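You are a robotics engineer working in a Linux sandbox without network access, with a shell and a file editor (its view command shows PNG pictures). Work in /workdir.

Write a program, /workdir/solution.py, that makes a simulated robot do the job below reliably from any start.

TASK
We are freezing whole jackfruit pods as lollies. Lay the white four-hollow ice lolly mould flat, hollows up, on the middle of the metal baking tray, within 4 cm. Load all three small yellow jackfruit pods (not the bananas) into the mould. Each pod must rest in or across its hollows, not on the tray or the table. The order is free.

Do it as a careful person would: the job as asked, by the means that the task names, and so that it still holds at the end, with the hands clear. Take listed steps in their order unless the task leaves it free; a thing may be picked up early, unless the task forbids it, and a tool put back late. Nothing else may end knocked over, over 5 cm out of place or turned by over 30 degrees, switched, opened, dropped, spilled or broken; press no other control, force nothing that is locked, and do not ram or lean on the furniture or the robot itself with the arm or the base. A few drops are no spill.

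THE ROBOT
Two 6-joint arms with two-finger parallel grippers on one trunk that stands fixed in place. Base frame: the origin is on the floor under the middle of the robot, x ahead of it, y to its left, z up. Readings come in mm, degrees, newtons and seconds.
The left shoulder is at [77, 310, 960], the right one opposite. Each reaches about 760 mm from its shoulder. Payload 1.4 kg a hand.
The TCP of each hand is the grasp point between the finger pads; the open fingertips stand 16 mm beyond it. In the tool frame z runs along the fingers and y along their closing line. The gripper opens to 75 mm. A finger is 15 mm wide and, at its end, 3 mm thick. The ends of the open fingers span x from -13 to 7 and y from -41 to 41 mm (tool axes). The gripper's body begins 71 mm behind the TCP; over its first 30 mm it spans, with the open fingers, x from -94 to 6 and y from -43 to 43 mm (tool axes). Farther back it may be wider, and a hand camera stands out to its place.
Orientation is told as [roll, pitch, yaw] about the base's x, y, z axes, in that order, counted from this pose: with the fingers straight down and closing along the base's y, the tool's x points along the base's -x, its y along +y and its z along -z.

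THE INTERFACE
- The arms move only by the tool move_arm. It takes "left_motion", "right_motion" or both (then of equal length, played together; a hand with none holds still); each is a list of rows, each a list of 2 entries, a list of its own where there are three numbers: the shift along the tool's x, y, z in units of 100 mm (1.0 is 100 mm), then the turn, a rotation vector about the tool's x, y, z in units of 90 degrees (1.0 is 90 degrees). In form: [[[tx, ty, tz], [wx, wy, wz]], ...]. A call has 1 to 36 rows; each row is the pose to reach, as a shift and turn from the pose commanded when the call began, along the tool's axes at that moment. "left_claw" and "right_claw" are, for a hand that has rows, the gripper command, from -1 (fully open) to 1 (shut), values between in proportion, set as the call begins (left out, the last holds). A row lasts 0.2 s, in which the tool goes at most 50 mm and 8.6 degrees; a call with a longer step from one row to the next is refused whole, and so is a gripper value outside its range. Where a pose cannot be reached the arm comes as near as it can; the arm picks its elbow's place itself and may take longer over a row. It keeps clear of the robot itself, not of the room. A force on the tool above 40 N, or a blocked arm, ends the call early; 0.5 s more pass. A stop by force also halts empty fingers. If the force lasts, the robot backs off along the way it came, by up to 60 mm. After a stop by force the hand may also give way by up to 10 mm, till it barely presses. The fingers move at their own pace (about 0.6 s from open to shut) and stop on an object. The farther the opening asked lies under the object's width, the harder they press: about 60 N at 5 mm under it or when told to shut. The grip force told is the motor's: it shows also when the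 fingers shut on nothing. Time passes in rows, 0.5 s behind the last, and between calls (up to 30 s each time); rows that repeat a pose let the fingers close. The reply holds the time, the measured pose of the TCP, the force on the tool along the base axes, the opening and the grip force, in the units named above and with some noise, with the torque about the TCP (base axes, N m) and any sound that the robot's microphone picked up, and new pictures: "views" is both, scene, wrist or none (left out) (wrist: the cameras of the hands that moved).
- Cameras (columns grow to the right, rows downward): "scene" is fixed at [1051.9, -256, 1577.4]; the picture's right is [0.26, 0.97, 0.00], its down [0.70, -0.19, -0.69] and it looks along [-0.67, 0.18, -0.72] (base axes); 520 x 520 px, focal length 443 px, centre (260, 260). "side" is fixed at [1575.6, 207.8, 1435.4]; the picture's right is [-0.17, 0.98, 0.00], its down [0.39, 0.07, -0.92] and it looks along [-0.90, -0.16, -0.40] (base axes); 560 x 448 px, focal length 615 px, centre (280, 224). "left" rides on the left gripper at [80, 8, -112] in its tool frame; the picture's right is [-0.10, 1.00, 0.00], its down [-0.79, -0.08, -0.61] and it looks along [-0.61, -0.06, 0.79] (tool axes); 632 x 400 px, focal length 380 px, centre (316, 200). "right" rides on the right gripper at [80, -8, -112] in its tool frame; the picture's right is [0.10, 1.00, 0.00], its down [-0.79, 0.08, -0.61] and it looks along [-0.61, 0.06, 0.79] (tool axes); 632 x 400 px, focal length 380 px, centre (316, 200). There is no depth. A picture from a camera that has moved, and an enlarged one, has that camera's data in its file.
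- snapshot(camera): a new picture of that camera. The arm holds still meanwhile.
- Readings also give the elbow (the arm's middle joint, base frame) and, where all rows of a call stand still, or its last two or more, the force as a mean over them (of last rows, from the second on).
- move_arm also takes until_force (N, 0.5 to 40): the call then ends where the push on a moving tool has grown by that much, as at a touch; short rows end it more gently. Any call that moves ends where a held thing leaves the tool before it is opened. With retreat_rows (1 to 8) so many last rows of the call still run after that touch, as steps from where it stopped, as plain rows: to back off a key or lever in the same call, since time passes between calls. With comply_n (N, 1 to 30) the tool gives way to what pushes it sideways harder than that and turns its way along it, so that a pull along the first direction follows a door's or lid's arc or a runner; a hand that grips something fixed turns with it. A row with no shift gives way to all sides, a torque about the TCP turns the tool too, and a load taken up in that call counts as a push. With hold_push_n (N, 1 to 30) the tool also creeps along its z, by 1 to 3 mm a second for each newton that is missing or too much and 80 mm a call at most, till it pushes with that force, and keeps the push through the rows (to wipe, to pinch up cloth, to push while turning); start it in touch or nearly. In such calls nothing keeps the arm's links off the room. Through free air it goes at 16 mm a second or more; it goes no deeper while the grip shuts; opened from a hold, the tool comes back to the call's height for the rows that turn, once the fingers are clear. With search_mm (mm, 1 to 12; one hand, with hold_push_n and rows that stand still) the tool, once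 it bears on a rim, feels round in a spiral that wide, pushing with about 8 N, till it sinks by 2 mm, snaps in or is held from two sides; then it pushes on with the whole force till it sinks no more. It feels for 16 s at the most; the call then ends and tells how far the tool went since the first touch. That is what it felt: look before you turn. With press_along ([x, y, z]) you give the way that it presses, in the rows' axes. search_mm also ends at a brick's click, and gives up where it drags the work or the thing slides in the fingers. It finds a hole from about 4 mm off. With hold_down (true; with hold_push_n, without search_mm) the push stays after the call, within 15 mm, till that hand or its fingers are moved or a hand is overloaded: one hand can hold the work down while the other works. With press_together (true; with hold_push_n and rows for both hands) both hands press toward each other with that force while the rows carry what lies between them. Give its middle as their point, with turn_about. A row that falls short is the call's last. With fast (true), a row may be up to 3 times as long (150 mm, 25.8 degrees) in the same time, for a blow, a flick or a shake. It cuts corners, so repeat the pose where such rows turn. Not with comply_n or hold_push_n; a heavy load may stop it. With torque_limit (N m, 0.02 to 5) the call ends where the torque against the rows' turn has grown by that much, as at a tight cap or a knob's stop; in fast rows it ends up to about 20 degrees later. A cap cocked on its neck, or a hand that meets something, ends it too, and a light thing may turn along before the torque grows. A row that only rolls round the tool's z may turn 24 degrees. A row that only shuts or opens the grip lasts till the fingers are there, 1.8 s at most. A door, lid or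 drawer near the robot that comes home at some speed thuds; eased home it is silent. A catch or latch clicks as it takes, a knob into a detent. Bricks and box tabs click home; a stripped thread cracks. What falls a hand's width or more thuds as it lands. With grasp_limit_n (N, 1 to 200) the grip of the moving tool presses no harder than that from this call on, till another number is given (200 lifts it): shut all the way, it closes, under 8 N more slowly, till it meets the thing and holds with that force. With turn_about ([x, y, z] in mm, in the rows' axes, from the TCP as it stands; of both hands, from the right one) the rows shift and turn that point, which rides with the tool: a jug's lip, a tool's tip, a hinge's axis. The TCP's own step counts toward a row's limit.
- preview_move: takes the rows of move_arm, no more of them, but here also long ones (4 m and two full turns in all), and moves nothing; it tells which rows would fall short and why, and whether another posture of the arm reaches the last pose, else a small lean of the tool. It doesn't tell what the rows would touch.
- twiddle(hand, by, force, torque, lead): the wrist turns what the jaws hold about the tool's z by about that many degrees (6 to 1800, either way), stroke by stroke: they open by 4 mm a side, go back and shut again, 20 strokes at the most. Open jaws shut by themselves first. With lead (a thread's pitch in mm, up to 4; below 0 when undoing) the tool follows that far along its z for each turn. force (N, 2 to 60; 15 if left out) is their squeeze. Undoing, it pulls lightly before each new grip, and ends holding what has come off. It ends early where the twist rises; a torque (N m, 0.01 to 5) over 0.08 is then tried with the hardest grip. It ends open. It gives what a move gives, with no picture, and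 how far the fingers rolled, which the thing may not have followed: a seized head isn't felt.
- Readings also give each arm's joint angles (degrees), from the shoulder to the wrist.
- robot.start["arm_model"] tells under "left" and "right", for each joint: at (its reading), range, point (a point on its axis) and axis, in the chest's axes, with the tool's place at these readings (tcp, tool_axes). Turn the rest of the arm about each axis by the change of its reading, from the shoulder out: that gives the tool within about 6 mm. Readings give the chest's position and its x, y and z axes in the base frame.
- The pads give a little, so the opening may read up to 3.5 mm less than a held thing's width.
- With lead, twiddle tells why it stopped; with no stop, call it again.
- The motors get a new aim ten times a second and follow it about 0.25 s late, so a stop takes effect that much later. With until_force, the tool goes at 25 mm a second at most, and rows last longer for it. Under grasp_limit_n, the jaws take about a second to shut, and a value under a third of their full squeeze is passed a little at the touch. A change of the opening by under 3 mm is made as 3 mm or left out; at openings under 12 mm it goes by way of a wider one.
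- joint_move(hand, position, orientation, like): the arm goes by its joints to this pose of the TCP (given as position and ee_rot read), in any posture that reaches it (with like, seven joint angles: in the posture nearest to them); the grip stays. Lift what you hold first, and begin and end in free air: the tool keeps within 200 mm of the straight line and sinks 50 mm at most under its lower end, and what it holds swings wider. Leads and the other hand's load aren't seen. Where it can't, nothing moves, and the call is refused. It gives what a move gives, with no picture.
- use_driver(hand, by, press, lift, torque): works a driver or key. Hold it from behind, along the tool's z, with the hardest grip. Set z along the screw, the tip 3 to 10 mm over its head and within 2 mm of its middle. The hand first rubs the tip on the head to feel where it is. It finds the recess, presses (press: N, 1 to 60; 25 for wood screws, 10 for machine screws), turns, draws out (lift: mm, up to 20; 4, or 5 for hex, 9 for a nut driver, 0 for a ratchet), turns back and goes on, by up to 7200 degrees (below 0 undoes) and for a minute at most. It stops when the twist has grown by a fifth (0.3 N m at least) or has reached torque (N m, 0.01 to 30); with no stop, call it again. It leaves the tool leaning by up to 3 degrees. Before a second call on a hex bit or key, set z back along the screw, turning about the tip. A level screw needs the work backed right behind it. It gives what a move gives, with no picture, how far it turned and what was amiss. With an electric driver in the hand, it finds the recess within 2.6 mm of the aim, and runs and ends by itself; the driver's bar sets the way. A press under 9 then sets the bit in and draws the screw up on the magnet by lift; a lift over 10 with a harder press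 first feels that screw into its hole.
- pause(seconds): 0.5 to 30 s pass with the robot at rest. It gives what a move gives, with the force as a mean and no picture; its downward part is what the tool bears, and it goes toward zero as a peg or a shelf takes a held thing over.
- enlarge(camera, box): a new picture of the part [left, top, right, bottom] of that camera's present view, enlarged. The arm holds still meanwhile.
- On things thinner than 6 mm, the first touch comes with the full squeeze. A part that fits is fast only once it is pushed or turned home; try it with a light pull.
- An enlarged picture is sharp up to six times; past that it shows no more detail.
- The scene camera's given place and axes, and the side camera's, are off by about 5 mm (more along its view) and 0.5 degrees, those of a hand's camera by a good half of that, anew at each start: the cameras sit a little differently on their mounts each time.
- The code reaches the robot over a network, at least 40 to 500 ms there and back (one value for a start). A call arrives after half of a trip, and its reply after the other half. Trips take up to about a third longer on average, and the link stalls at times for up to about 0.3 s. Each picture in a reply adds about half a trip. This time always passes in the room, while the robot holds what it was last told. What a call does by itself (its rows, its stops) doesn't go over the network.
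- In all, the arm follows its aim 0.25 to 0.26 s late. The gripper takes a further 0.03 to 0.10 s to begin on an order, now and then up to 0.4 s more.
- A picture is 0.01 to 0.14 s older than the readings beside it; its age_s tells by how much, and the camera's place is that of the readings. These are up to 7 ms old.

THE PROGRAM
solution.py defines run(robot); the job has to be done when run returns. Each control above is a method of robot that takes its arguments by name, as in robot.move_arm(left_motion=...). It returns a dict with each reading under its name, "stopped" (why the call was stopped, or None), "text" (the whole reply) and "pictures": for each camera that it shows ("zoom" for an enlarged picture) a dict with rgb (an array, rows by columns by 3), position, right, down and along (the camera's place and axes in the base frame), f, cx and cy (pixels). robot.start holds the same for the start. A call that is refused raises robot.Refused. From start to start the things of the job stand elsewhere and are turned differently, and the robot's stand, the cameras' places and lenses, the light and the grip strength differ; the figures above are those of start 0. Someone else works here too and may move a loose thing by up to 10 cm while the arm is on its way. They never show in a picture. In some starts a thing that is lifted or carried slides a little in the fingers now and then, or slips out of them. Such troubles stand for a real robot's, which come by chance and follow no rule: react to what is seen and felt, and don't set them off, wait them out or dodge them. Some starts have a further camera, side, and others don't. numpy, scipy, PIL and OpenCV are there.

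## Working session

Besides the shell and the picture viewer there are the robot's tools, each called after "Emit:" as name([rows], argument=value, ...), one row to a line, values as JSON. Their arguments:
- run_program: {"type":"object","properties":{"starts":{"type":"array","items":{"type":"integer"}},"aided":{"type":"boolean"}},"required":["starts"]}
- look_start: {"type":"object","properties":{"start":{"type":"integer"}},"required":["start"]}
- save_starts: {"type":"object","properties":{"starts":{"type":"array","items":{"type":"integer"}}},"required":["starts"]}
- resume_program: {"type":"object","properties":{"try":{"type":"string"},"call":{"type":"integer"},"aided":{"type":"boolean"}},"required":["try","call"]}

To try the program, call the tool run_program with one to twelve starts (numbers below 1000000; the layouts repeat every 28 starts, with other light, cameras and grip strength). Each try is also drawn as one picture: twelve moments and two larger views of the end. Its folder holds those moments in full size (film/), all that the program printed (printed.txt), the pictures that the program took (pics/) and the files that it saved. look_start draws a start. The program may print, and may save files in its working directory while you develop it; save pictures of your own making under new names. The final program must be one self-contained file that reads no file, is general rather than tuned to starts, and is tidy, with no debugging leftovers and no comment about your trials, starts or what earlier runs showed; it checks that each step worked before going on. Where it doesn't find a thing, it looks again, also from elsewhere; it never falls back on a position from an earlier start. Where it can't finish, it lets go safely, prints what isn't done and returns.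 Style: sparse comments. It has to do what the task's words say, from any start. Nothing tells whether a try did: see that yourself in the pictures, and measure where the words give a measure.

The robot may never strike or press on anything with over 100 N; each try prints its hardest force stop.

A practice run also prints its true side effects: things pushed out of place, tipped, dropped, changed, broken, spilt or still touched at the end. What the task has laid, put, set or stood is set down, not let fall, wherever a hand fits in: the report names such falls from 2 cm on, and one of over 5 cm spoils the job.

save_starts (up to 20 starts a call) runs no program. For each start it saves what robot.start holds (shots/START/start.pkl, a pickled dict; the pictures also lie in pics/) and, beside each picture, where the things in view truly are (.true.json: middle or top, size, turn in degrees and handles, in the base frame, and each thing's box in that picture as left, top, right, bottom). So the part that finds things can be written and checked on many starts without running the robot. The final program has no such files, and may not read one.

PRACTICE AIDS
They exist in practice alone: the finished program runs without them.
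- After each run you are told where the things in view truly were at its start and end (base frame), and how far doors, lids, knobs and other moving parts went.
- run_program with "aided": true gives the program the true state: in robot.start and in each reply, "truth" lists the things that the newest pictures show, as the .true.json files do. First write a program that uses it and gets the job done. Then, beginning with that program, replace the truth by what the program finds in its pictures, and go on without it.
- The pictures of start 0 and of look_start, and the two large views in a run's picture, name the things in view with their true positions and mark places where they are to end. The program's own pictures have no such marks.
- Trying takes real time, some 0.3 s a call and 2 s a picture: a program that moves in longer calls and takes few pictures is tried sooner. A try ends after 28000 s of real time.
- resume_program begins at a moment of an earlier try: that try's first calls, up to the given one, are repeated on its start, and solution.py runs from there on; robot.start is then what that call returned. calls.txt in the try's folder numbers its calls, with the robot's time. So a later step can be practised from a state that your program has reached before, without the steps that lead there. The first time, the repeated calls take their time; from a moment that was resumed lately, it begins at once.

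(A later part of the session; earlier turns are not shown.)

```bash
cd /workdir; cat src/d_arm.py src/e_plan.py
```

```text
# ---------------------------------------------------------------- arms

class Setback(Exception):
    """A step did not work; the job is looked at afresh."""


class Reach:
    """Closed-form check of how much room an arm's joints have left at a pose."""

    def __init__(self, model, chest):
        base, shoulder, _, elbow, pitch, swing, roll = chest(model["point"])
        tool = chest @ Pose(np.array(model["tcp"], float), np.array(model["tool_axes"], float).T)
        wrist = roll + tool.R[:, 2] * ((swing - roll) @ tool.R[:, 2])
        self.base = np.r_[base[:2], shoulder[2]]
        self.wrist = tool.inverse()(wrist)
        self.links = np.linalg.norm(np.diff([self.base, shoulder, elbow, pitch, wrist], axis=0), axis=1)
        self.pitch_limit, self.roll_limit = model["range"][4][1], model["range"][6][1]
        self.pitch_zero = self.posture(tool)[1] - model["at"][4]

    def plane(self, tool):
        """The wrist from the arm's base, the way the arm stretches out and the way its neck points."""
        w = tool(self.wrist) - self.base
        out = np.r_[w[:2], 0] / np.hypot(*w[:2])
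        return w, out, np.arctan2(tool.R[:, 2] @ out, tool.R[2, 2]) % (2 * np.pi)

    def posture(self, tool):
        hip, upper, fore, neck = self.links
        w, out, pointing = self.plane(tool)
        r, h = w @ out - hip - neck * np.sin(pointing), w[2] - neck * np.cos(pointing)
        d = np.hypot(r, h)
        forearm = np.arctan2(r, h) + np.arccos(np.clip((d * d + fore ** 2 - upper ** 2) / (2 * d * fore), -1, 1))
        swing_axis = out * np.cos(pointing) - UP * np.sin(pointing)
        roll = np.arccos(np.clip(tool.R[:, 0] @ swing_axis, -1, 1))
        return upper + fore - d, np.degrees(pointing - forearm), np.degrees(roll)

    def slack(self, tool):
        """About how many mm are left to the nearest limit."""
        stretch, pitch, roll = self.posture(tool)
        return min(stretch, 3 * (self.pitch_limit - abs(pitch - self.pitch_zero)), 2 * (self.roll_limit - roll))

    def wrist_motions(self, tool):
        """Shift and turn of the tool for one degree of each of the three wrist joints."""
        w, out, pointing = self.plane(tool)
        neck, side = out * np.sin(pointing) + UP * np.cos(pointing), np.cross(UP, out)
        axes = np.array([side, np.cross(side, neck), tool.R[:, 2]])
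        levers = tool.p - self.base - w + np.outer([self.links[3], 0, 0], neck)
        return np.c_[np.cross(np.radians(axes), levers), axes]


class Hand:
    """An arm with its camera. It takes and gives true poses: the readings' errors are learnt by sight."""

    def __init__(self, robot, name):
        self.robot, self.name = robot, name
        start = robot.start
        chest = Pose(np.array(start["chest position"], float), np.array(start["chest axes"], float).T)
        self.reach = Reach(start["arm_model"][name], chest)
        self.errors = np.zeros(4)  # of the three wrist joints and of the height
        self.doubt = np.diag([4.0, 4.0, 4.0, 2.0]) ** 2
        self.mount = Fit(Pose(np.zeros(3)), 0.0, 0.0)
        self.note(start)
        self.command = self.read
        self.lag = 11.0  # how far the tool stays under its command when it rises
        self.held = None  # the width of what the fingers hold
        self.find_fingers(start["pictures"][name])

    def note(self, reply):
        R = Rotation.from_euler("xyz", reply[self.name + "_ee_rot"], degrees=True).as_matrix()
        self.read = Pose(np.array(reply[self.name + "_position"], float), R @ FINGERS_DOWN)
        self.opening = reply[self.name + "_opening"]

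    def error_motions(self, tool):
        motions = self.reach.wrist_motions(tool)
        motions[:, :3] -= self.reach.wrist_motions(Pose(tool.p, FINGERS_DOWN))[:, :3]
        return np.r_[motions, [np.r_[UP, 0, 0, 0]]]

    def corrected(self, read):
        error = self.errors @ self.error_motions(read)
        return Pose(read.p + error[:3], from_rotvec(error[3:]) @ read.R)

    def reading_at(self, tool):
        read = tool
        for _ in range(2 * self.errors.any()):
            read = tool @ self.corrected(read).inverse() @ read
        return read

    def reaches(self, tool, margin=20.0):
        """Whether the tool can get to this pose and be lifted from it."""
        read = self.reading_at(tool)
        return min(self.reach.slack(read), self.reach.slack(read.shifted(35 * UP))) > margin

    @property
    def pose(self):
        return self.corrected(self.read)

    def learn(self, seen, z, yaw):
        """Correct the errors by a thing that is seen at one pose but known to lie level at this height and yaw."""
        turn_error = rotvec(turn("z", yaw) @ seen.R.T)
        lever = seen.p - self.pose.p
        motions = self.error_motions(self.read)
        rise = motions[:, 2] + np.cross(np.radians(motions[:, 3:]), lever)[:, 2]
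        H = np.c_[motions[:, 3:], rise].T
        self.doubt = self.doubt + np.diag([0.6, 0.6, 0.6, 1.0]) ** 2
        noise = np.diag([0.5, 0.5, 1.5 + 0.3 * abs(turn_error[2]), 1.0]) ** 2
        weight, surprise = np.linalg.inv(H @ self.doubt @ H.T + noise), np.r_[turn_error, z - seen.p[2]]
        if surprise @ weight @ surprise < 20:
            gain = self.doubt @ H.T @ weight
            self.errors = self.errors + gain @ surprise
            self.doubt = self.doubt - gain @ H @ self.doubt

    def tool_view(self, picture):
        view = View.of(picture)
        return replace(view, camera=self.read.inverse() @ view.camera)

    def find_fingers(self, picture):
        """The fingers' outline in the picture tells how the camera really sits on its mount."""
        view = self.tool_view(picture)
        fits = [fit_edges(view, finger_edges(self.opening), Pose(np.array(start, float)), (4, 4, 4, 0.1, 0.1, 0.1),
                          view.camera.p, 12) for start in ((0, 0, 0), (5, 0, -4), (-5, 0, 4))]
        self.mount = best(fits + [self.mount])

    def view(self, picture):
        view = self.tool_view(picture)
        view.camera = self.mount.pose.inverse() @ view.camera
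        finger = np.r_[FINGER, [(7, 26, -70), (7, 0, -75), (-94, 0, -70)]] + [0, self.opening / 2, 0]
        body = [(7, -75, -66), (7, 75, -66), (7, 75, -100), (7, -75, -100)]
        for outline in (finger, finger * [1, -1, 1], body):
            cv2.fillPoly(view.clear, [np.rint(view.project(outline)).astype(np.int32)], 0)
        return replace(view, camera=self.pose @ view.camera, clear=cv2.erode(view.clear, np.ones((9, 9))))

    def look(self):
        return self.view(self.robot.snapshot(camera=self.name)["pictures"][self.name])

    def steer(self, command, pace=40.0, opening=None, **options):
        """Lead the commanded pose along a straight line, pace mm a row."""
        step = self.command.inverse() @ command
        w = rotvec(step.R)
        n = int(np.clip(np.ceil(max(np.linalg.norm(step.p) / pace, np.linalg.norm(w) / 8)), 1, 36))
        options[self.name + "_motion"] = [[(step.p * k / n / 100).tolist(), (w * k / n / 90).tolist()]
                                          for k in [*range(1, n + 1)] + [n] * (opening is not None and n == 1)]
        if opening is not None:
            options[self.name + "_claw"] = 1 - 2 * min(opening, FULL_OPENING) / FULL_OPENING
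        reply = self.robot.move_arm(**options)
        self.note(reply)
        self.command = self.read if reply["stopped"] or "out of reach" in reply["text"] else command
        if self.held and self.opening < 0.5 * self.held:
            self.held = None
            raise Setback(f"the {self.name} hand lost what it held")
        if reply["stopped"]:
            raise Setback(f"the {self.name} arm stopped: {reply['stopped']}")

    def go(self, target, aside=15.0, above=30.0, pace=40.0, opening=None):
        """Move to within aside mm of the target and at most above mm over it; tell whether the hand got there.

        The soft joints trail their command, so it is set above the target and then corrected by the readings.
        """
        goal = self.reading_at(target)
        way = goal.p - self.read.p
        if opening is not None or np.linalg.norm(way) > 15 or np.linalg.norm(rotvec(goal.R @ self.read.R.T)) > 6:
            self.steer(goal.shifted(UP * self.lag * (way[2] > -10 or above > 10)), pace, opening)
        for _ in range(4):
            miss, w = goal.p - self.read.p, goal.R @ self.read.R.T
            along, across, rise = miss @ turn("z", target.yaw)
            if abs(along) < 2 * aside and abs(across) < aside and -above < rise < 3:
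                break
            miss[2] = rise if rise > 0 else 0.8 * rise if above < 10 or -rise > above else 0
            command = Pose(self.command.p + miss, w @ self.command.R)
            if abs(command.p - goal.p).max() > 30 or command.p[2] < goal.p[2] - 20:
                break
            self.steer(command)
        if way[2] > 15:
            self.lag = np.clip(self.command.p[2] - self.read.p[2], 6, 25)
        miss = goal.p - self.read.p
        return np.hypot(*miss[:2]) < 2 * aside + 4 and -above - 3 < miss[2] < 8

    def must_go(self, target, *limits, **options):
        if not self.go(target, *limits, **options):
            raise Setback(f"the {self.name} hand did not get to its place")

    def hover(self, target, opening=None):
        self.must_go(target, 4, 15, opening=opening)

    def lower(self, target):
        self.must_go(target, 2, 2.5, pace=12)

    def carry(self, target):
        """A move in stages, so that the height and the grip are checked on the way."""
        start = self.pose
        stages = int(np.linalg.norm(target.p - start.p) / 130) + 1
        w = rotvec(target.R @ start.R.T)
        for share in np.arange(1, stages + 1) / stages:
            place = np.r_[(start.p + share * (target.p - start.p))[:2], target.p[2]]
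            self.must_go(Pose(place, from_rotvec(share * w) @ start.R), 8, 30, pace=30)

    def grip(self, force, least, most):
        self.steer(self.command, opening=0, grasp_limit_n=force)
        if not least < self.opening < most:
            raise Setback(f"the {self.name} hand's grip missed")
        self.held = self.opening

    def open(self, opening):
        self.held = None
        self.steer(self.command, opening=opening)

    def rise(self, z, opening=None):
        if self.pose.p[2] < z - 5:
            self.go(Pose(np.r_[self.pose.p[:2], z], self.pose.R), 6, pace=20, opening=opening)

    def park(self):
        place = Pose(PARKED * [1, np.sign(self.reach.base[1]), 1], FINGERS_DOWN)
        if np.linalg.norm(self.pose.p - place.p) > 50:
            self.rise(CLEAR_Z)
            self.go(place, 30, opening=FULL_OPENING)


# ---------------------------------------------------------------- planning

MOULD_BOX = Pose(np.array([-MOULD_TABS / 2, 0.0, 0.0])), MOULD_HALF + [MOULD_TABS / 2, 0]


def grid(half, n):
    return np.array([(a * half[0], b * half[1], 0) for a, b in product(np.linspace(-1, 1, n), repeat=2)])


def footprint(mould):
    return (mould @ MOULD_BOX[0])(grid(MOULD_BOX[1], 9))


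def inside(pose, half, points):
    return (abs(pose.inverse()(points)[..., :2]) < half).all(-1)


@dataclass
class Table:
    """What lies where: the tray at its rim, the mould at its top, pods at their middles."""
    tray: Pose
    mould: Pose
    loose: list
    loaded: list  # places in the mould's frame

    def shifted(self, by):
        return Table(self.tray.shifted(by), self.mould.shifted(by), [pod.shifted(by) for pod in self.loose], self.loaded)

    def without(self, pod):
        return replace(self, loose=[other for other in self.loose if other is not pod])

    def ground(self, points, margin=0.0):
        on_tray = TRAY_RIM * inside(self.tray, TRAY_HALF + margin, points)
        return TABLE_Z + np.where(inside(self.tray, TRAY_FLOOR_HALF - margin, points), TRAY_FLOOR, on_tray)

    def height(self, points, margin, with_mould=True):
        boxes = [(pod, POD_HALF[:2], pod.p[2] + POD_HALF[2]) for pod in self.loose]
        if with_mould:
            boxes.append((self.mould @ MOULD_BOX[0], MOULD_BOX[1], self.mould.p[2]))
            boxes += [(self.mould @ Pose(place), POD_HALF[0], self.mould.p[2] + 2 * POD_HALF[2])
                      for place in self.loaded if abs(place[1] - HOLLOW_Y).min() > 15]
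        z = self.ground(points, margin)
        for pose, half, top in boxes:
            z = np.maximum(z, top * inside(pose, half + margin, points))
        return z

    def room(self, tool, opening, with_mould=True):
        """Whether the fingers and the camera stay off everything."""
        finger = np.array([(x, y + opening / 2, z) for z, front, thick in ((16, -7, 3), (4, -17, 5), (-10, -29, 8))
                           for x in (front, 6.5) for y in (0, thick)])
        points = tool(np.r_[finger, finger * [1, -1, 1]])
        camera = tool(CAMERA) + grid((20, 20), 3) - 22 * UP
        return all((p[:, 2] > self.height(p, 3, with_mould)).all() for p in (points, camera))

    def level_under_mould(self):
        """The height of what the mould lies on, unless that is uneven."""
        ground = self.ground(footprint(self.mould))
        return ground[0] if np.ptp(ground) == 0 else None

    def off_middle(self):
        return np.hypot(*(self.mould(MOULD_MIDDLE) - self.tray.p)[:2])

    def mould_laid(self):
        return self.off_middle() < CENTRED and self.level_under_mould() is not None

    def empty_hollows(self):
        return [y for y in HOLLOW_Y if all(abs(place[1] - y) > 42 for place in self.loaded)]


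@dataclass
class Plan:
    cost: float
    hand: Hand
    thing: Pose
    grasp: Pose
    opening: float
    release: Pose
    hollow: bool = False  # the release is over a hollow of the mould


def cheapest(plans):
    return min(filter(None, plans), key=lambda plan: plan.cost, default=None)


def tips_at(point, yaw, lean):
    """The tool's pose with the fingertips over this point and their lowest corner at its height."""
    R = tool_axes(yaw, lean)
    return Pose(point - R @ TIP + UP * FINGER[2, 0] * np.sin(np.radians(lean)), R)


def mould_goals(table):
    """Free places for the mould on the tray's floor with their costs, the best first."""
    heading = table.mould.yaw - wrap(table.mould.yaw - table.tray.yaw, 180)
    goals = []
    for dx, dy, twist in product(range(-32, 33, 8), range(-32, 33, 8), (0, -6, 6)):
        goal = Pose.flat(*table.tray([dx, dy, 0])[:2], TABLE_Z + TRAY_FLOOR + MOULD_HEIGHT, heading + twist)
        goal = goal @ Pose(-MOULD_MIDDLE)
        if table.height(footprint(goal), 7, with_mould=False).max() == TABLE_Z + TRAY_FLOOR:
            off = np.hypot(dx, dy)
            goals.append((1.5 * off + 40 * (off > 12) + 2 * abs(twist), goal))
    return sorted(goals, key=lambda goal: goal[0])


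def plan_mould(table, hand):
    """Pinch a wall of the mould and lay it on the tray's middle, or as near to that as the hand reaches."""
    blocked = [y for y in HOLLOW_Y if y not in table.empty_hollows()]
    goals = [(cost, goal) for cost, goal in mould_goals(table) if table.level_under_mould() != TABLE_Z + TRAY_FLOOR
             or replace(table, mould=goal).off_middle() < table.off_middle() - 10]
    plan = None
    for wall, yaw, lean in product(WALL_Y, (0, 180), LEANS):
        grip = tips_at(np.array([-15.0, wall, -16.0]), yaw, lean)
        grasp, effort = table.mould @ grip, max(lean, 12) + wall ** 2 / 450 + 0.1 * abs(lean - 12)
        if any(abs(wall - y) < 40 for y in blocked) or not (hand.reaches(grasp) and table.room(grasp, 48, False)):
            continue
        for cost, goal in goals:
            if plan and cost + effort >= plan.cost:
                break
            if hand.reaches(goal @ grip) and table.room(goal @ grip, 30, False):
                plan = Plan(cost + effort, hand, table.mould, grasp, 48, goal @ grip)
    return plan


def plan_pod(table, hand, pod, spot=None):
    """Take a pod by its sides, or else by its ends, and put it into an empty hollow or on the given spot."""
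    rest = table.without(pod)
    tips = pod.p + UP * (POD_TIPS - POD_HALF[2])
    picks, places = [], []
    for twist, flip, lean in product((0, -20, 20, 90), (0, 180), LEANS):
        grasp = tips_at(tips, pod.yaw + twist + flip, lean)
        openings = (FULL_OPENING, 68) if twist == 90 else (62, 54, 48) if twist == 0 else (62, 54)
        opening = hand.reaches(grasp) and next((o for o in openings if rest.room(grasp, o)), None)
        if opening:
            picks.append((0.5 * lean + abs(twist) + 2 * (openings[0] - opening), twist == 90, lean, grasp, opening))
    if spot:
        goals = [(0, spot.shifted(UP * (POD_TIPS - POD_HALF[2])))]
    else:
        goals = [(abs(skew), table.mould @ Pose.flat(-9 if skew else -3, y, -2, skew))
                 for y, skew in product(table.empty_hollows(), (0, -12, 12))]
    for (cost, goal), twist, lean in product(goals, (0, 90, 180, 270), LEANS):
        release = tips_at(goal.p, goal.yaw + twist, lean)
        if picks and hand.reaches(release) and rest.room(release, 72 if twist % 180 else 48, with_mould=bool(spot)):
            places.append((cost + lean, twist % 180 == 90, lean, release))
    plans = [Plan(a[0] + b[0] + 0.4 * abs(a[2] - b[2]) + 0.05 * abs(wrap(a[3].yaw - b[3].yaw)), hand, pod, a[3], a[4],
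                  b[3], not spot) for a, b in product(picks, places) if a[1] == b[1] and abs(a[2] - b[2]) <= 18]
    for plan in sorted(plans, key=lambda plan: plan.cost):
        halfway = from_rotvec(rotvec(plan.release.R @ plan.grasp.R.T) / 2) @ plan.grasp.R
        if hand.reaches(Pose((plan.grasp.p + plan.release.p) / 2, halfway), 0):
            return plan
    return None


def plan_handover(table, hand, other, pod):
    """Put a pod where the other hand can load it from. Between the pod and the tray there is surely table."""
    rest, plans = table.without(pod), []
    for share, twist in product(np.arange(0, 1, 0.15), (0, -30, 30)):
        x, y, _ = pod.p + share * (table.tray.p - pod.p)
        spot = Pose.flat(x, y, 0, np.degrees(np.arctan2(y - other.reach.base[1], x - other.reach.base[0])) + twist)
        under = rest.height(spot(grid(POD_HALF, 5)), 12)
        if np.ptp(under) == 0 and under[0] <= TABLE_Z + TRAY_FLOOR:
            spot.p[2] = under[0] + POD_HALF[2]
            second = plan_pod(replace(rest, loose=rest.loose + [spot]), other, spot)
            first = second and plan_pod(table, hand, pod, spot)
            plans.append(first and replace(first, cost=first.cost + 2 * second.cost))
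    return cheapest(plans)


def viewpoint(hand, point, yaw, least_lean):
    """A pose within reach from which the hand's camera has the point in clear view."""
    radial = np.degrees(np.arctan2(*(point - hand.reach.base)[1::-1]))
    for heading, distance in ((yaw, 220), (radial, 220), (radial, 320)):
        for lean in range(least_lean, 43, 6):
            R = tool_axes(heading, lean)
            place = point - R @ (CAMERA + distance * np.array([-0.485, 0, 0.875]))
            tool = Pose(np.r_[place[:2], max(place[2], CLEAR_Z)], R)
            if hand.reaches(tool, 8):
                return tool
    raise Setback(f"the {hand.name} hand cannot get a look")
```

```bash
cd /workdir; cat src/f_job.py; cat build.sh dev/log.py show.py
```

```text
# ---------------------------------------------------------------- the job

def sort_pods(view, pods, tray, mould):
    """Split the pods of a view into the loose ones and the places of those in the mould."""
    loose, loaded = [], []
    for pod in pods:
        place = mould.inverse()(at_height(view, pod, mould.p[2] - 6).p)
        if abs(place[0]) < 38 and abs(place[1]) < 110:
            loaded.append(place)
        else:
            on_tray = inside(tray, TRAY_HALF, pod.p)
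            loose.append(at_height(view, pod, TABLE_Z + TRAY_FLOOR * on_tray + POD_HALF[2]))
    return loose, loaded


class Job:
    def __init__(self, robot):
        self.robot = robot
        self.hands = [Hand(robot, name) for name in HANDS]
        self.fixed = {name: View.of(picture) for name, picture in robot.start["pictures"].items() if name not in HANDS}
        self.fixed = dict(sorted(self.fixed.items()))
        self.failed = []

    # ---- looking

    def enlarged(self, camera, points):
        view = self.fixed[camera]
        size = np.array(view.rgb.shape[1::-1])
        pixels = view.project(points)
        low = np.clip(pixels.min(0), 0, size - 60)
        box = np.r_[low, np.clip(pixels.max(0), low + 60, size)].astype(int).tolist()
        return View.of(self.robot.enlarge(camera=camera, box=box)["pictures"]["zoom"])

    def views(self):
        """The fixed cameras' views and then, while more are asked for, the hands' from high over the table."""
        for camera in self.fixed:
            yield camera, View.of(self.robot.snapshot(camera=camera)["pictures"][camera])
        for hand, y in product(self.hands, (100, 400)):
            hand.go(Pose(np.array([400.0, y * np.sign(hand.reach.base[1]), 1040.0]), tool_axes(0, 24)))
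            view = hand.look()
            hand.park()
            yield hand.name, view

    def spot_tray(self, camera, view):
        fit = find_tray(view.greys_only(), WORK_MIDDLE, WORK_HALF, range(-90, 90, 2), 3.0)
        close = self.enlarged(camera, fit.pose(grid(TRAY_HALF + 80, 2))) if camera in self.fixed else view
        fit = find_tray(close, fit.pose.p, 80, fit.pose.yaw + np.arange(-8, 9, 2), 2.0)
        return fit.pose if fit.agree > 0.4 and fit.seen > 0.4 else None

    def spot_mould(self, camera, view, tray):
        """The mould, if it shows, and the closest view of it."""
        fit = find_mould(view, TABLE_Z + MOULD_HEIGHT, WORK_MIDDLE, WORK_HALF, range(0, 360, 5), 3.0)
        z = TABLE_Z + MOULD_HEIGHT + TRAY_FLOOR * bool(tray and inside(tray, TRAY_HALF, fit.pose.p))
        if camera in self.fixed:
            close = self.enlarged(camera, fit.pose(grid(MOULD_HALF + 75, 2)))
            fit = find_mould(close, z, fit.pose.p, 70, fit.pose.yaw + np.r_[-6:7:3, 174:187:3], 2.0)
        else:
            close, fit = view, find_mould_closely(view, at_height(view, fit.pose, z), view.camera.p)
        return at_height(close, fit.pose, z) if fit.agree > 0.45 and fit.seen > 0.35 else None, close

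    def survey(self):
        """Find the things with the hands out of the way, from as many sides as it takes."""
        for hand in self.hands:
            hand.park()
        tray, mould, loose, loaded, unsorted = None, None, [], [], []
        for camera, view in self.views():
            tray = tray or self.spot_tray(camera, view)
            seen, close = self.spot_mould(camera, view, tray)
            mould = mould or seen
            unsorted.append((view, close, seen))
            while tray and mould and unsorted:
                view, close, seen = unsorted.pop(0)
                z = TABLE_Z + POD_HALF[2]
                loose = loose or sort_pods(view, find_pods(view, z, WORK_MIDDLE, WORK_HALF), tray, seen or mould)[0]
                if seen:
                    pods = find_pods(close, seen.p[2] - 6, seen.p, 160)
                    loaded = max(loaded, sort_pods(close, pods, tray, seen)[1], key=len)
            if loose or len(loaded) >= PODS:
                break
        if not (tray and mould):
            raise Setback("the tray or the mould is not to be seen")
        return Table(tray, mould, loose, loaded)

    def see_mould(self, hand, expected, within, view=None):
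        fit = find_mould_closely(view or hand.look(), expected, hand.pose.p)
        if fit.agree < 0.55 or fit.seen < 0.2:
            raise Setback("the mould is not in the hand's view")
        corners = grid(MOULD_HALF / 2, 2)
        if np.linalg.norm(fit.pose(corners) - expected(corners), axis=1).max() > within:
            raise Setback("the mould is not where it was")
        return fit.pose

    def see_lying_mould(self, hand, table, within, view=None):
        """The mould as the hand sees it. Where it lies level, that also shows the hand's own errors."""
        seen = self.see_mould(hand, table.mould, within, view)
        relative, level = hand.pose.inverse() @ seen, table.level_under_mould()
        if level is not None:
            hand.learn(seen, level + MOULD_HEIGHT, table.mould.yaw)
        return hand.pose @ relative

    def sight_mould(self, hand, table, yaw):
        """The table, brought into line with what this hand sees of the mould and its load."""
        hand.go(viewpoint(hand, table.mould.p, yaw, 12))
        picture = self.robot.snapshot(camera=hand.name)["pictures"][hand.name]
        hand.find_fingers(picture)
        mould = self.see_lying_mould(hand, table, 55, hand.view(picture))
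        table = replace(table.shifted((mould.p - table.mould.p) * [1, 1, 0]), mould=mould)
        view = hand.view(picture)
        _, loaded = sort_pods(view, find_pods(view, mould.p[2] - 6, mould.p, 160, False), table.tray, mould)
        return replace(table, loaded=max(loaded, table.loaded, key=len))

    def see_pod(self, hand, expected, within):
        pods = find_pods(hand.look(), expected.p[2], expected.p, 120, False)
        pod = min(pods, key=lambda pod: np.linalg.norm(pod.p - expected.p), default=None)
        if pod is None or np.linalg.norm(pod.p - expected.p) > within:
            raise Setback("the pod is not where it was")
        return pod

    def see_tray_under(self, table, mould):
        """The tray, measured by a fixed camera against the mould that is held over it."""
        for camera in self.fixed:
            view = self.enlarged(camera, table.tray(grid(TRAY_HALF + 110, 2)))
            tray = find_tray(view, table.tray.p, 120, table.tray.yaw + np.arange(-20, 21, 2), 2.0)
            held = find_mould(view, mould.p[2], mould.p, 46, mould.yaw + np.arange(-6, 7, 3), 2.0)
            if tray.agree > 0.35 and held.agree > 0.4:
                return tray.pose.shifted(mould.p - held.pose.p)
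        return table.tray

    # ---- handling

    def set_down(self, hand, place):
        """Lower what is held till it bears on its support, and let go."""
        hand.go(place.shifted(-1.5 * UP), 4, 2.5, pace=12)
        hand.open(hand.held + 14)
        hand.rise(CLEAR_Z)

    def lay_mould(self, table, plan):
        hand = plan.hand
        table = self.sight_mould(hand, table, plan.grasp.yaw)
        plan = plan_mould(table, hand)
        if not plan:
            raise Setback("the mould is out of reach")
        grip = table.mould.inverse() @ plan.grasp
        hand.hover(plan.grasp.shifted(32 * UP), plan.opening)
        mould = self.see_lying_mould(hand, table, 15)
        hand.hover((mould @ grip).shifted(32 * UP))
        hand.lower(mould @ grip)
        mould = self.see_mould(hand, mould, 10)
        hand.grip(MOULD_GRIP, 3, 28)
        grip, self.origin = mould.inverse() @ hand.pose, hand.pose

        z = TABLE_Z + TRAY_RIM + MOULD_HEIGHT + 15
        hand.must_go(hand.pose.shifted((z - mould.p[2]) * UP), 8, pace=15)
        mould = self.see_mould(hand, hand.pose @ grip.inverse(), 30)
        goal = plan.release @ plan.grasp.inverse() @ table.mould
        grip = mould.inverse() @ hand.pose
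        hand.must_go(Pose.flat(*mould.p[:2], z, mould.yaw) @ grip, 8)
        for looked in (False, True):
            hand.carry(Pose.flat(*goal.p[:2], z, goal.yaw) @ grip)
            mould = self.see_mould(hand, hand.pose @ grip.inverse(), 40)
            grip = mould.inverse() @ hand.pose
            if not looked:
                table = replace(table, tray=self.see_tray_under(table, mould), mould=mould)
                goal = next((goal for _, goal in mould_goals(table) if hand.reaches(goal @ grip, 12)), None)
                if goal is None:
                    raise Setback("no place on the tray is within reach")
        self.set_down(hand, goal @ grip)

    def take_pod(self, table, plan):
        hand, pod = plan.hand, plan.thing
        hand.go(viewpoint(hand, pod.p, plan.grasp.yaw, 0))
        seen = self.see_pod(hand, pod, 60)
        table = replace(table, loose=table.without(pod).loose + [seen])
        other = self.hands[1 - self.hands.index(hand)]
        plan = plan_pod(table, hand, seen) if plan.hollow else plan_handover(table, hand, other, seen)
        if not plan:
            raise Setback("the pod is out of reach")
        hand.hover(plan.grasp.shifted(34 * UP), plan.opening)
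        pod = self.see_pod(hand, seen, 15)
        grasp = plan.grasp.shifted(pod.p - seen.p)
        hand.hover(grasp.shifted(34 * UP))
        hand.lower(grasp)
        self.see_pod(hand, pod, 18)
        hand.grip(POD_GRIP, 18, plan.opening - 3)
        self.origin = hand.pose
        return table.without(seen), plan

    def drop_in(self, hand, table, release):
        """Let the pod go at the hollow's rim. Fingers that bear on its walls are eased off before they rise."""
        for extra in (0, 5):
            hand.hover(release.shifted(24 * UP))
            mould = self.see_lying_mould(hand, table, 20)
            release, table = mould @ table.mould.inverse() @ release, replace(table, mould=mould)
            hand.hover(release.shifted(24 * UP))
            hand.go(release.shifted(extra * UP), 2, 2, pace=10)
            width = hand.held
            hand.open(width + 9)
            if hand.opening < width + 7:
                hand.open(width - 8)
                if hand.opening > width - 5:
                    hand.held = hand.opening
                    continue
            return hand.rise(CLEAR_Z)
        raise Setback("the pod does not leave the fingers")

    def move_pod(self, table, plan):
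        hand = plan.hand
        if plan.hollow:
            pod = table.loose.index(plan.thing)
            table = self.sight_mould(hand, table, plan.release.yaw)
            plan = replace(plan, thing=table.loose[pod])
        table, plan = self.take_pod(table, plan)
        way = np.linspace(hand.pose.p, plan.release.p, 40)
        z = table.height(way, 40).max() + 14 + POD_TIPS + TIP[2]
        hand.must_go(Pose(np.r_[hand.pose.p[:2], z], hand.pose.R), 8, pace=15)
        hand.carry(Pose(np.r_[plan.release.p[:2], z], plan.release.R))
        if plan.hollow:
            self.drop_in(hand, table, plan.release)
        else:
            self.set_down(hand, plan.release)

    def let_go(self, hand):
        """After a setback: put back whatever is held where it was taken from."""
        for _ in range(3):
            try:
                if hand.held:
                    hand.rise(self.origin.p[2] + 40)
                    hand.go(self.origin.shifted(40 * UP), 6, pace=25)
                    self.set_down(hand, self.origin)
                return hand.park()
            except (Setback, self.robot.Refused) as trouble:
                print(f"While letting go: {trouble}")
        hand.open(FULL_OPENING)

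    # ---- deciding

    def choose(self, plans):
        """The cheapest plan, counting against it what has failed there before."""
        return cheapest(replace(plan, cost=plan.cost + 30 * sum(
            hand is plan.hand and np.linalg.norm(place - plan.thing.p) < 25 for hand, place in self.failed))
            for plan in plans if plan)

    def next_step(self, table):
        if not table.mould_laid():
            plan = self.choose(plan_mould(table, hand) for hand in self.hands)
            if plan:
                return self.lay_mould, plan
        pods = table.loose if len(table.loaded) < PODS else []
        plan = (self.choose(plan_pod(table, hand, pod) for hand, pod in product(self.hands, pods))
                or self.choose(plan_handover(table, *hands, pod)
                               for hands, pod in product((self.hands, self.hands[::-1]), pods)))
        return self.move_pod, plan

    def work(self):
        """Survey and take one step at a time; return what is left undone."""
        undone = ["the tray and the mould were not found"]
        for steps_left in range(MOST_STEPS, -1, -1):
            plan = None
            try:
                table = self.survey()
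                undone = ["the mould does not lie on the middle of the tray"] * (not table.mould_laid())
                undone += [f"only {len(table.loaded)} of {PODS} pods are in the mould"] * (len(table.loaded) < PODS)
                step, plan = self.next_step(table)
                if not (plan and steps_left):
                    break
                step(table, plan)
            except (Setback, self.robot.Refused) as trouble:
                print(f"Starting afresh: {trouble}")
                if plan:
                    self.failed.append((plan.hand, plan.thing.p))
                for hand in self.hands:
                    self.let_go(hand)
        return undone


def run(robot):
    undone = Job(robot).work()
    print("Not done: " + "; ".join(undone) if undone else "Done: the mould lies on the tray with all three pods in it.")
#!/bin/bash
cd /workdir; cat src/a_head.py src/b_view.py src/c_find.py src/d_arm.py src/e_plan.py src/f_job.py > per.py; cat per.py dev/log.py > solution.py; python3 -c "import solution"


# ---- development footer
import pickle as _pickle, time as _time
_run = run
_LOG = []
class _Proxy:
    def __init__(s, r): s._r = r; s.start = r.start; s.Refused = r.Refused; _LOG.append(('start', {}, r.start))
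    def __getattr__(s, n):
        f = getattr(s._r, n)
        def g(**kw):
            o = f(**kw); _LOG.append((n, kw, o)); return o
        return g
def note(*a): _LOG.append(('note', {}, ' '.join(str(np.round(x, 1)) if isinstance(x, (np.ndarray, float)) else str(x) for x in a)))
def _spy(cls, name, text):
    f = getattr(cls, name)
    def g(self, *a, **k):
        try:
            r = f(self, *a, **k)
        except Exception as e:
            note(name, 'RAISED', repr(e)); raise
        note(name, *text(self, r, *a, **k)); return r
    setattr(cls, name, g)
def _P(p): return f'{np.round(p.p, 1)} yaw {p.yaw:.1f} tilt {p.tilt:.1f}'
_spy(Hand, 'go', lambda s, r, t, *a, **k: (s.name, _P(t), 'miss', s.pose.p - t.p, 'open', s.opening, 'lag', s.command.p[2] - s.read.p[2], '' if r else 'SHORT'))
_spy(Hand, 'open', lambda s, r, o: (s.name, o, s.opening))
_spy(Job, 'survey', lambda s, r: ('=====', 'off', float(r.off_middle()), 'loose', len(r.loose), 'loaded', [np.round(p[:2]).tolist() for p in r.loaded]))
for _n in ('lay_mould', 'move_pod'): _spy(Job, _n, lambda *a: ('ok',))
_spy(Hand, 'grip', lambda s, r, *a, **k: (s.name, s.opening))
_spy(Hand, 'learn', lambda s, r, *a, **k: (s.name, s.errors))
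def _wrapf(name, text):
    f = globals()[name]
    def g(*a, **k):
        t = _time.process_time(); r = f(*a, **k); note(name, text(r), f'{_time.process_time() - t:.1f}s'); return r
    globals()[name] = g
for _n in ('find_tray', 'find_mould', 'find_mould_closely'): _wrapf(_n, lambda f: f'{_P(f.pose)} agree {f.agree:.2f} seen {f.seen:.2f}')
_wrapf('find_pods', lambda r: '; '.join(_P(p) for p in r))
_spy(Job, 'next_step', lambda s, r, t: (r[1] and f'{r[0].__name__} {r[1].hand.name} cost {r[1].cost:.0f} grasp {_P(r[1].grasp)} release {_P(r[1].release)} {r[1].hollow}',))
def run(robot):
    try:
        _run(_Proxy(robot))
    finally:
        _pickle.dump(_LOG, open('log.pkl', 'wb'))
        open('notes.txt', 'w').write('\n'.join(f'{i} {o}' if n == 'note' else f'{i} [{n}] {o.get("stopped") or ""}' for i, (n, k, o) in enumerate(_LOG) if n != 'move_arm' or o.get('stopped')))
import sys,glob
for d in sorted(glob.glob('runs/'+sys.argv[1]+'*')):
    print('#####',d); print(open(d+'/printed.txt').read().strip()[-600:])
    for l in open(d+'/notes.txt'):
        if '[snapshot]' in l or '[enlarge]' in l: continue
        if len(sys.argv)>2 and not any(k in l for k in sys.argv[2].split('|')): continue
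        print(' '.join(l.replace('find_mould_closely','CLOSE').replace(' tilt 0.0','').split())[:230])
```

Emit:
run_program(starts=[6,19,11,2])

```text
start 6: the program ran to its end; ended at 435 s after 310 calls; force stops 0; side effects: none; picture: runs/008_start6/film.png
truly, at the start (base frame, mm): ice lolly mould middle [651.0, 200.0, 813.0], turned -90.0 degrees; tray top [630.0, -150.0, 804.0], turned -90.0 degrees; jackfruit pod middle [539.0, -387.0, 810.0], turned 0.0 degrees; jackfruit pod middle [518.0, 111.0, 810.0], turned -90.0 degrees; jackfruit pod middle [559.0, -480.0, 811.0], turned 0.0 degrees; baking tray middle [630.0, -150.0, 809.0], turned -90.0 degrees
truly, at the end (base frame, mm): ice lolly mould middle [640.0, 228.0, 813.0], turned -114.0 degrees; tray top [630.0, -150.0, 804.0], turned -90.0 degrees; jackfruit pod middle [539.0, -387.0, 810.0], turned 0.0 degrees; jackfruit pod middle [518.0, 111.0, 810.0], turned -90.0 degrees; jackfruit pod middle [559.0, -480.0, 811.0], turned 0.0 degrees
truly, parts that move: cutlery drawer slides from 0 (shut) to 340 (open) mm: 0 at the start, 0 to 0 on the way, 0 at the end; dial turns from 0 (shut) to 355 (open) degrees: 0 at the start, 0 to 0 on the way, 0 at the end
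Starting afresh: the mould is not where it was
Starting afresh: the mould is not in the hand's view
Starting afresh: the mould is not in the hand's view
Starting afresh: the mould is not where it was
Starting afresh: the mould is not in the hand's view
Starting afresh: the mould is not in the hand's view
Starting afresh: the mould is not in the hand's view
Starting afresh: the mould is not in the hand's view
Starting afresh: the mould is not in the hand's view
Starting afresh: the mould is not in the hand's view
Starting afresh: the mould is not where it was
Starting afresh: the mould is not in the hand's view
Starting afresh: the mould is not in the hand's view
Starting afresh: the mould is not where it was
Starting afresh: the mould is not in the hand's view
Starting afresh: the mould is not in the hand's view
Starting afresh: the mould is not where it was
Starting afresh: the mould is not where it was
Starting afresh: the mould is not where it was
Starting afresh: the mould is not where it was
Not done: the mould does not lie on the middle of the tray; only 0 of 3 pods are in the mould

start 19: the program ran to its end; ended at 167 s after 106 calls; force stops 0; side effects: none; picture: runs/008_start19/film.png
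truly, at the start (base frame, mm): ice lolly mould middle [651.0, 350.0, 813.0], turned -90.0 degrees; tray top [630.0, 0.0, 804.0], turned -90.0 degrees; jackfruit pod middle [539.0, -237.0, 810.0], turned 0.0 degrees; jackfruit pod middle [518.0, 261.0, 810.0], turned -90.0 degrees; jackfruit pod middle [559.0, -330.0, 811.0], turned 0.0 degrees; baking tray middle [630.0, 0.0, 809.0], turned -90.0 degrees
truly, at the end (base frame, mm): ice lolly mould middle [609.0, 5.0, 817.0], turned -90.0 degrees; tray top [630.0, 0.0, 804.0], turned -90.0 degrees; jackfruit pod middle [632.0, -24.0, 816.0], turned 11.0 degrees; jackfruit pod middle [625.0, 96.0, 815.0], turned -171.0 degrees; jackfruit pod middle [633.0, -88.0, 816.0], turned -8.0 degrees
truly, parts that move: cutlery drawer slides from 0 (shut) to 340 (open) mm: 0 at the start, 0 to 0 on the way, 0 at the end; dial turns from 0 (shut) to 355 (open) degrees: 0 at the start, 0 to 0 on the way, 0 at the end; linen drawer slides from 0 (shut) to 340 (open) mm: 0 at the start, 0 to 0 on the way, 0 at the end
Done: the mould lies on the tray with all three pods in it.

start 11: the program ran to its end; ended at 359 s after 293 calls; force stops 0; side effects: jackfruit pod was let fall 5 cm into its place; picture: runs/008_start11/film.png
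truly, at the start (base frame, mm): ice lolly mould middle [551.0, 350.0, 813.0], turned -90.0 degrees; tray top [530.0, 0.0, 804.0], turned -90.0 degrees; jackfruit pod middle [439.0, -237.0, 810.0], turned 0.0 degrees; jackfruit pod middle [418.0, 261.0, 810.0], turned -90.0 degrees; jackfruit pod middle [459.0, -330.0, 811.0], turned 0.0 degrees; baking tray middle [530.0, 0.0, 809.0], turned -90.0 degrees; linen drawer middle [607.0, -195.0, 698.0], slid to 0.0 (shut 0.0, open 340.0)
truly, at the end (base frame, mm): ice lolly mould middle [510.0, 7.0, 817.0], turned -89.0 degrees; tray top [530.0, 0.0, 804.0], turned -90.0 degrees; jackfruit pod middle [438.0, -237.0, 810.0], turned 0.0 degrees; jackfruit pod middle [528.0, 97.0, 815.0], turned -170.0 degrees; jackfruit pod middle [482.0, -212.0, 809.0], turned -64.0 degrees
truly, parts that move: linen drawer slides from 0 (shut) to 340 (open) mm: 0 at the start, 0 to 0 on the way, 0 at the end; cutlery drawer slides from 0 (shut) to 340 (open) mm: 0 at the start, 0 to 0 on the way, 0 at the end; dial turns from 0 (shut) to 355 (open) degrees: 0 at the start, 0 to 0 on the way, 0 at the end
Starting afresh: the left hand did not get to its place
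Starting afresh: the right hand lost what it held
Not done: only 1 of 3 pods are in the mould

start 2: the program ran to its end; ended at 163 s after 103 calls; force stops 0; side effects: jackfruit pod was let fall 2 cm into its place; picture: runs/008_start2/film.png
truly, at the start (base frame, mm): ice lolly mould middle [601.0, 300.0, 813.0], turned -90.0 degrees; tray top [580.0, -50.0, 804.0], turned -90.0 degrees; jackfruit pod middle [489.0, -287.0, 810.0], turned 0.0 degrees; jackfruit pod middle [468.0, 211.0, 810.0], turned -90.0 degrees; jackfruit pod middle [509.0, -380.0, 811.0], turned 0.0 degrees; baking tray middle [580.0, -50.0, 809.0], turned -90.0 degrees
truly, at the end (base frame, mm): ice lolly mould middle [556.0, -49.0, 817.0], turned -91.0 degrees; tray top [580.0, -50.0, 804.0], turned -90.0 degrees; jackfruit pod middle [579.0, -78.0, 816.0], turned 7.0 degrees; jackfruit pod middle [576.0, 40.0, 815.0], turned -167.0 degrees; jackfruit pod middle [576.0, -142.0, 816.0], turned -15.0 degrees
truly, parts that move: cutlery drawer slides from 0 (shut) to 340 (open) mm: 0 at the start, 0 to 0 on the way, 0 at the end; dial turns from 0 (shut) to 355 (open) degrees: 0 at the start, 0 to 0 on the way, 0 at the end; linen drawer slides from 0 (shut) to 340 (open) mm: 0 at the start, 0 to 0 on the way, 0 at the end
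Done: the mould lies on the tray with all three pods in it.
```

```bash
cd /workdir; python3 show.py 008_start6 | head -70
```

```text
##### runs/008_start6
 hand's view
Starting afresh: the mould is not where it was
Starting afresh: the mould is not in the hand's view
Starting afresh: the mould is not in the hand's view
Starting afresh: the mould is not where it was
Starting afresh: the mould is not in the hand's view
Starting afresh: the mould is not in the hand's view
Starting afresh: the mould is not where it was
Starting afresh: the mould is not where it was
Starting afresh: the mould is not where it was
Starting afresh: the mould is not where it was
Not done: the mould does not lie on the middle of the tray; only 0 of 3 pods are in the mould
0 [start]
2 go left [270. 450. 980.] yaw -0.0 miss [ 0.6 1.2 10.1] open 75.0 lag 0.9
4 go right [ 270. -450. 980.] yaw -0.0 miss [-4.4 0.4 12.8] open 75.0 lag -1.8
6 find_tray [ 629.5 -152.8 818. ] yaw -0.6 agree 0.61 seen 0.92 1.2s
8 find_tray [ 624.8 -153.7 818. ] yaw -0.5 agree 0.47 seen 1.00 0.2s
9 find_mould [673.7 189.9 826. ] yaw -0.3 agree 0.79 seen 1.00 0.9s
11 find_mould [673.4 189.9 826. ] yaw -0.2 agree 0.81 seen 1.00 0.1s
12 find_pods [519.5 102.8 810.5] yaw 78.6; [ 536. -397. 810.5] yaw 168.2; [ 554.5 -488.8 810.5] yaw -169.8 0.1s
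13 find_pods 0.0s
14 survey ===== off 345.6 loose 3 loaded []
15 next_step g left cost 97 grasp [646.5 307. 825.1] yaw -0.2 tilt 51.0 release [602.4 -36.5 829.1] yaw -0.5 tilt 51.0 False
17 go left [610. 190.2 885. ] yaw -0.2 tilt 30.0 miss [-1.2 -1.3 17.2] open 75.0 lag -6.2
19 CLOSE [660.9 201.7 815. ] yaw 5.2 tilt 2.0 agree 0.57 seen 0.93 0.5s
20 learn left [-1.1 -0.1 4.3 6. ]
21 find_pods 0.0s
23 go left [633.4 317.4 855.8] yaw 1.4 tilt 48.9 miss [-2.1 0.7 8.7] open 48.0 lag 2.3
25 CLOSE [720.9 219.7 822.4] yaw -2.6 tilt 2.5 agree 0.85 seen 0.83 0.5s
26 lay_mould RAISED Setback('the mould is not where it was')
28 go left [631.3 318.1 885. ] yaw 1.7 tilt 48.2 miss [-3.6 -0.7 -1.3] open 48.0 lag 12.3
30 go left [270. 450. 980.] yaw -0.0 miss [1.7 2.3 9.5] open 75.0 lag 2.7
32 find_tray [ 629.4 -152.7 818. ] yaw -0.6 agree 0.62 seen 0.92 1.3s
34 find_tray [ 624.7 -153.8 818. ] yaw -0.5 agree 0.46 seen 1.00 0.2s
35 find_mould [719.3 211. 826. ] yaw -3.9 agree 0.79 seen 1.00 1.2s
37 find_mould [719.1 211. 826. ] yaw -3.8 agree 0.84 seen 1.00 0.2s
38 find_pods [519.6 102.8 810.5] yaw 79.3; [ 536. -396.9 810.5] yaw 167.8; [ 554.6 -488.8 810.5] yaw -169.3 0.1s
39 find_pods 0.0s
40 survey ===== off 374.8 loose 3 loaded []
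41 next_step g left cost 97 grasp [699.6 329.6 825.1] yaw -3.8 tilt 51.0 release [602.3 -36.6 829.1] yaw -0.5 tilt 51.0 False
43 go left [650.4 215.7 885. ] yaw -3.8 tilt 36.0 miss [-1.7 2.7 13.5] open 75.0 lag -7.6
45 CLOSE [714.9 220.1 823.5] yaw -2.1 tilt 2.3 agree 0.87 seen 1.00 0.1s
46 learn left [-2.5 0.4 5.8 3.8]
47 find_pods 0.0s
50 go left [696.2 337.2 857.7] yaw -3.6 tilt 50.1 miss [-1. 0.5 2.2] open 48.0 lag -10.7
52 CLOSE [719.7 217.4 827.1] yaw -3.8 tilt 0.9 agree 0.81 seen 0.62 0.0s
53 learn left [-2.8 0.2 6.3 2.7]
54 go left [700. 336.2 857.5] yaw -4.0 tilt 50.6 miss [-5.1 1.4 2.5] open 48.0 lag -10.7
58 go left [700. 336.2 825.5] yaw -4.0 tilt 50.6 miss [ 0.7 -0.6 1.8] open 48.0 lag -9.8
60 CLOSE [815.6 180.2 822.8] yaw 64.1 tilt 2.2 agree 0.52 seen 0.93 0.6s
61 lay_mould RAISED Setback("the mould is not in the hand's view")
64 go left [700.7 335.6 885. ] yaw -4.1 tilt 51.1 miss [-1.3 0.4 1. ] open 48.0 lag 8.2
66 go left [270. 450. 980.] yaw -0.0 miss [4.1 1.1 7. ] open 75.0 lag 1.2
68 find_tray [ 629.4 -152.5 818. ] yaw -0.6 agree 0.62 seen 0.92 1.2s
70 find_tray [ 624.8 -153.8 818. ] yaw -0.5 agree 0.47 seen 1.00 0.2s
71 find_mould [719.1 211. 826. ] yaw -3.8 agree 0.79 seen 1.00 1.0s
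73 find_mould [719.2 211.1 826. ] yaw -3.8 agree 0.82 seen 1.00 0.1s
74 find_pods [519.5 102.8 810.5] yaw 78.6; [ 536. -397. 810.5] yaw 167.6; [ 554.6 -488.9 810.5] yaw -169.7 0.1s
75 find_pods 0.0s
76 survey ===== off 374.9 loose 3 loaded []
77 next_step g left cost 132 grasp [699.5 329.6 825.1] yaw -3.8 tilt 51.0 release [602.4 -28.6 829.1] yaw -0.5 tilt 51.0 False
79 go left [645.6 215.9 885. ] yaw -3.8 tilt 42.0 miss [-3.2 4.2 10. ] open 75.0 lag -4.0
81 CLOSE [716.5 219.4 826.5] yaw -3.7 tilt 0.5 agree 0.86 seen 1.00 0.0s
82 learn left [-3. 0.3 6.2 1.9]
83 find_pods 0.0s
85 go left [696.9 337.7 857.6] yaw -3.7 tilt 50.7 miss [-4.1 2.7 6.3] open 48.0 lag -0.4
87 CLOSE [719.3 217.5 826.4] yaw -4.0 tilt 0.3 agree 0.80 seen 0.61 0.0s
88 learn left [-3.1 0.1 6.2 1.5]
89 go left [700.1 336.2 857.3] yaw -3.9 tilt 50.9 miss [-7.4 4.1 6.7] open 48.0 lag -0.4
```

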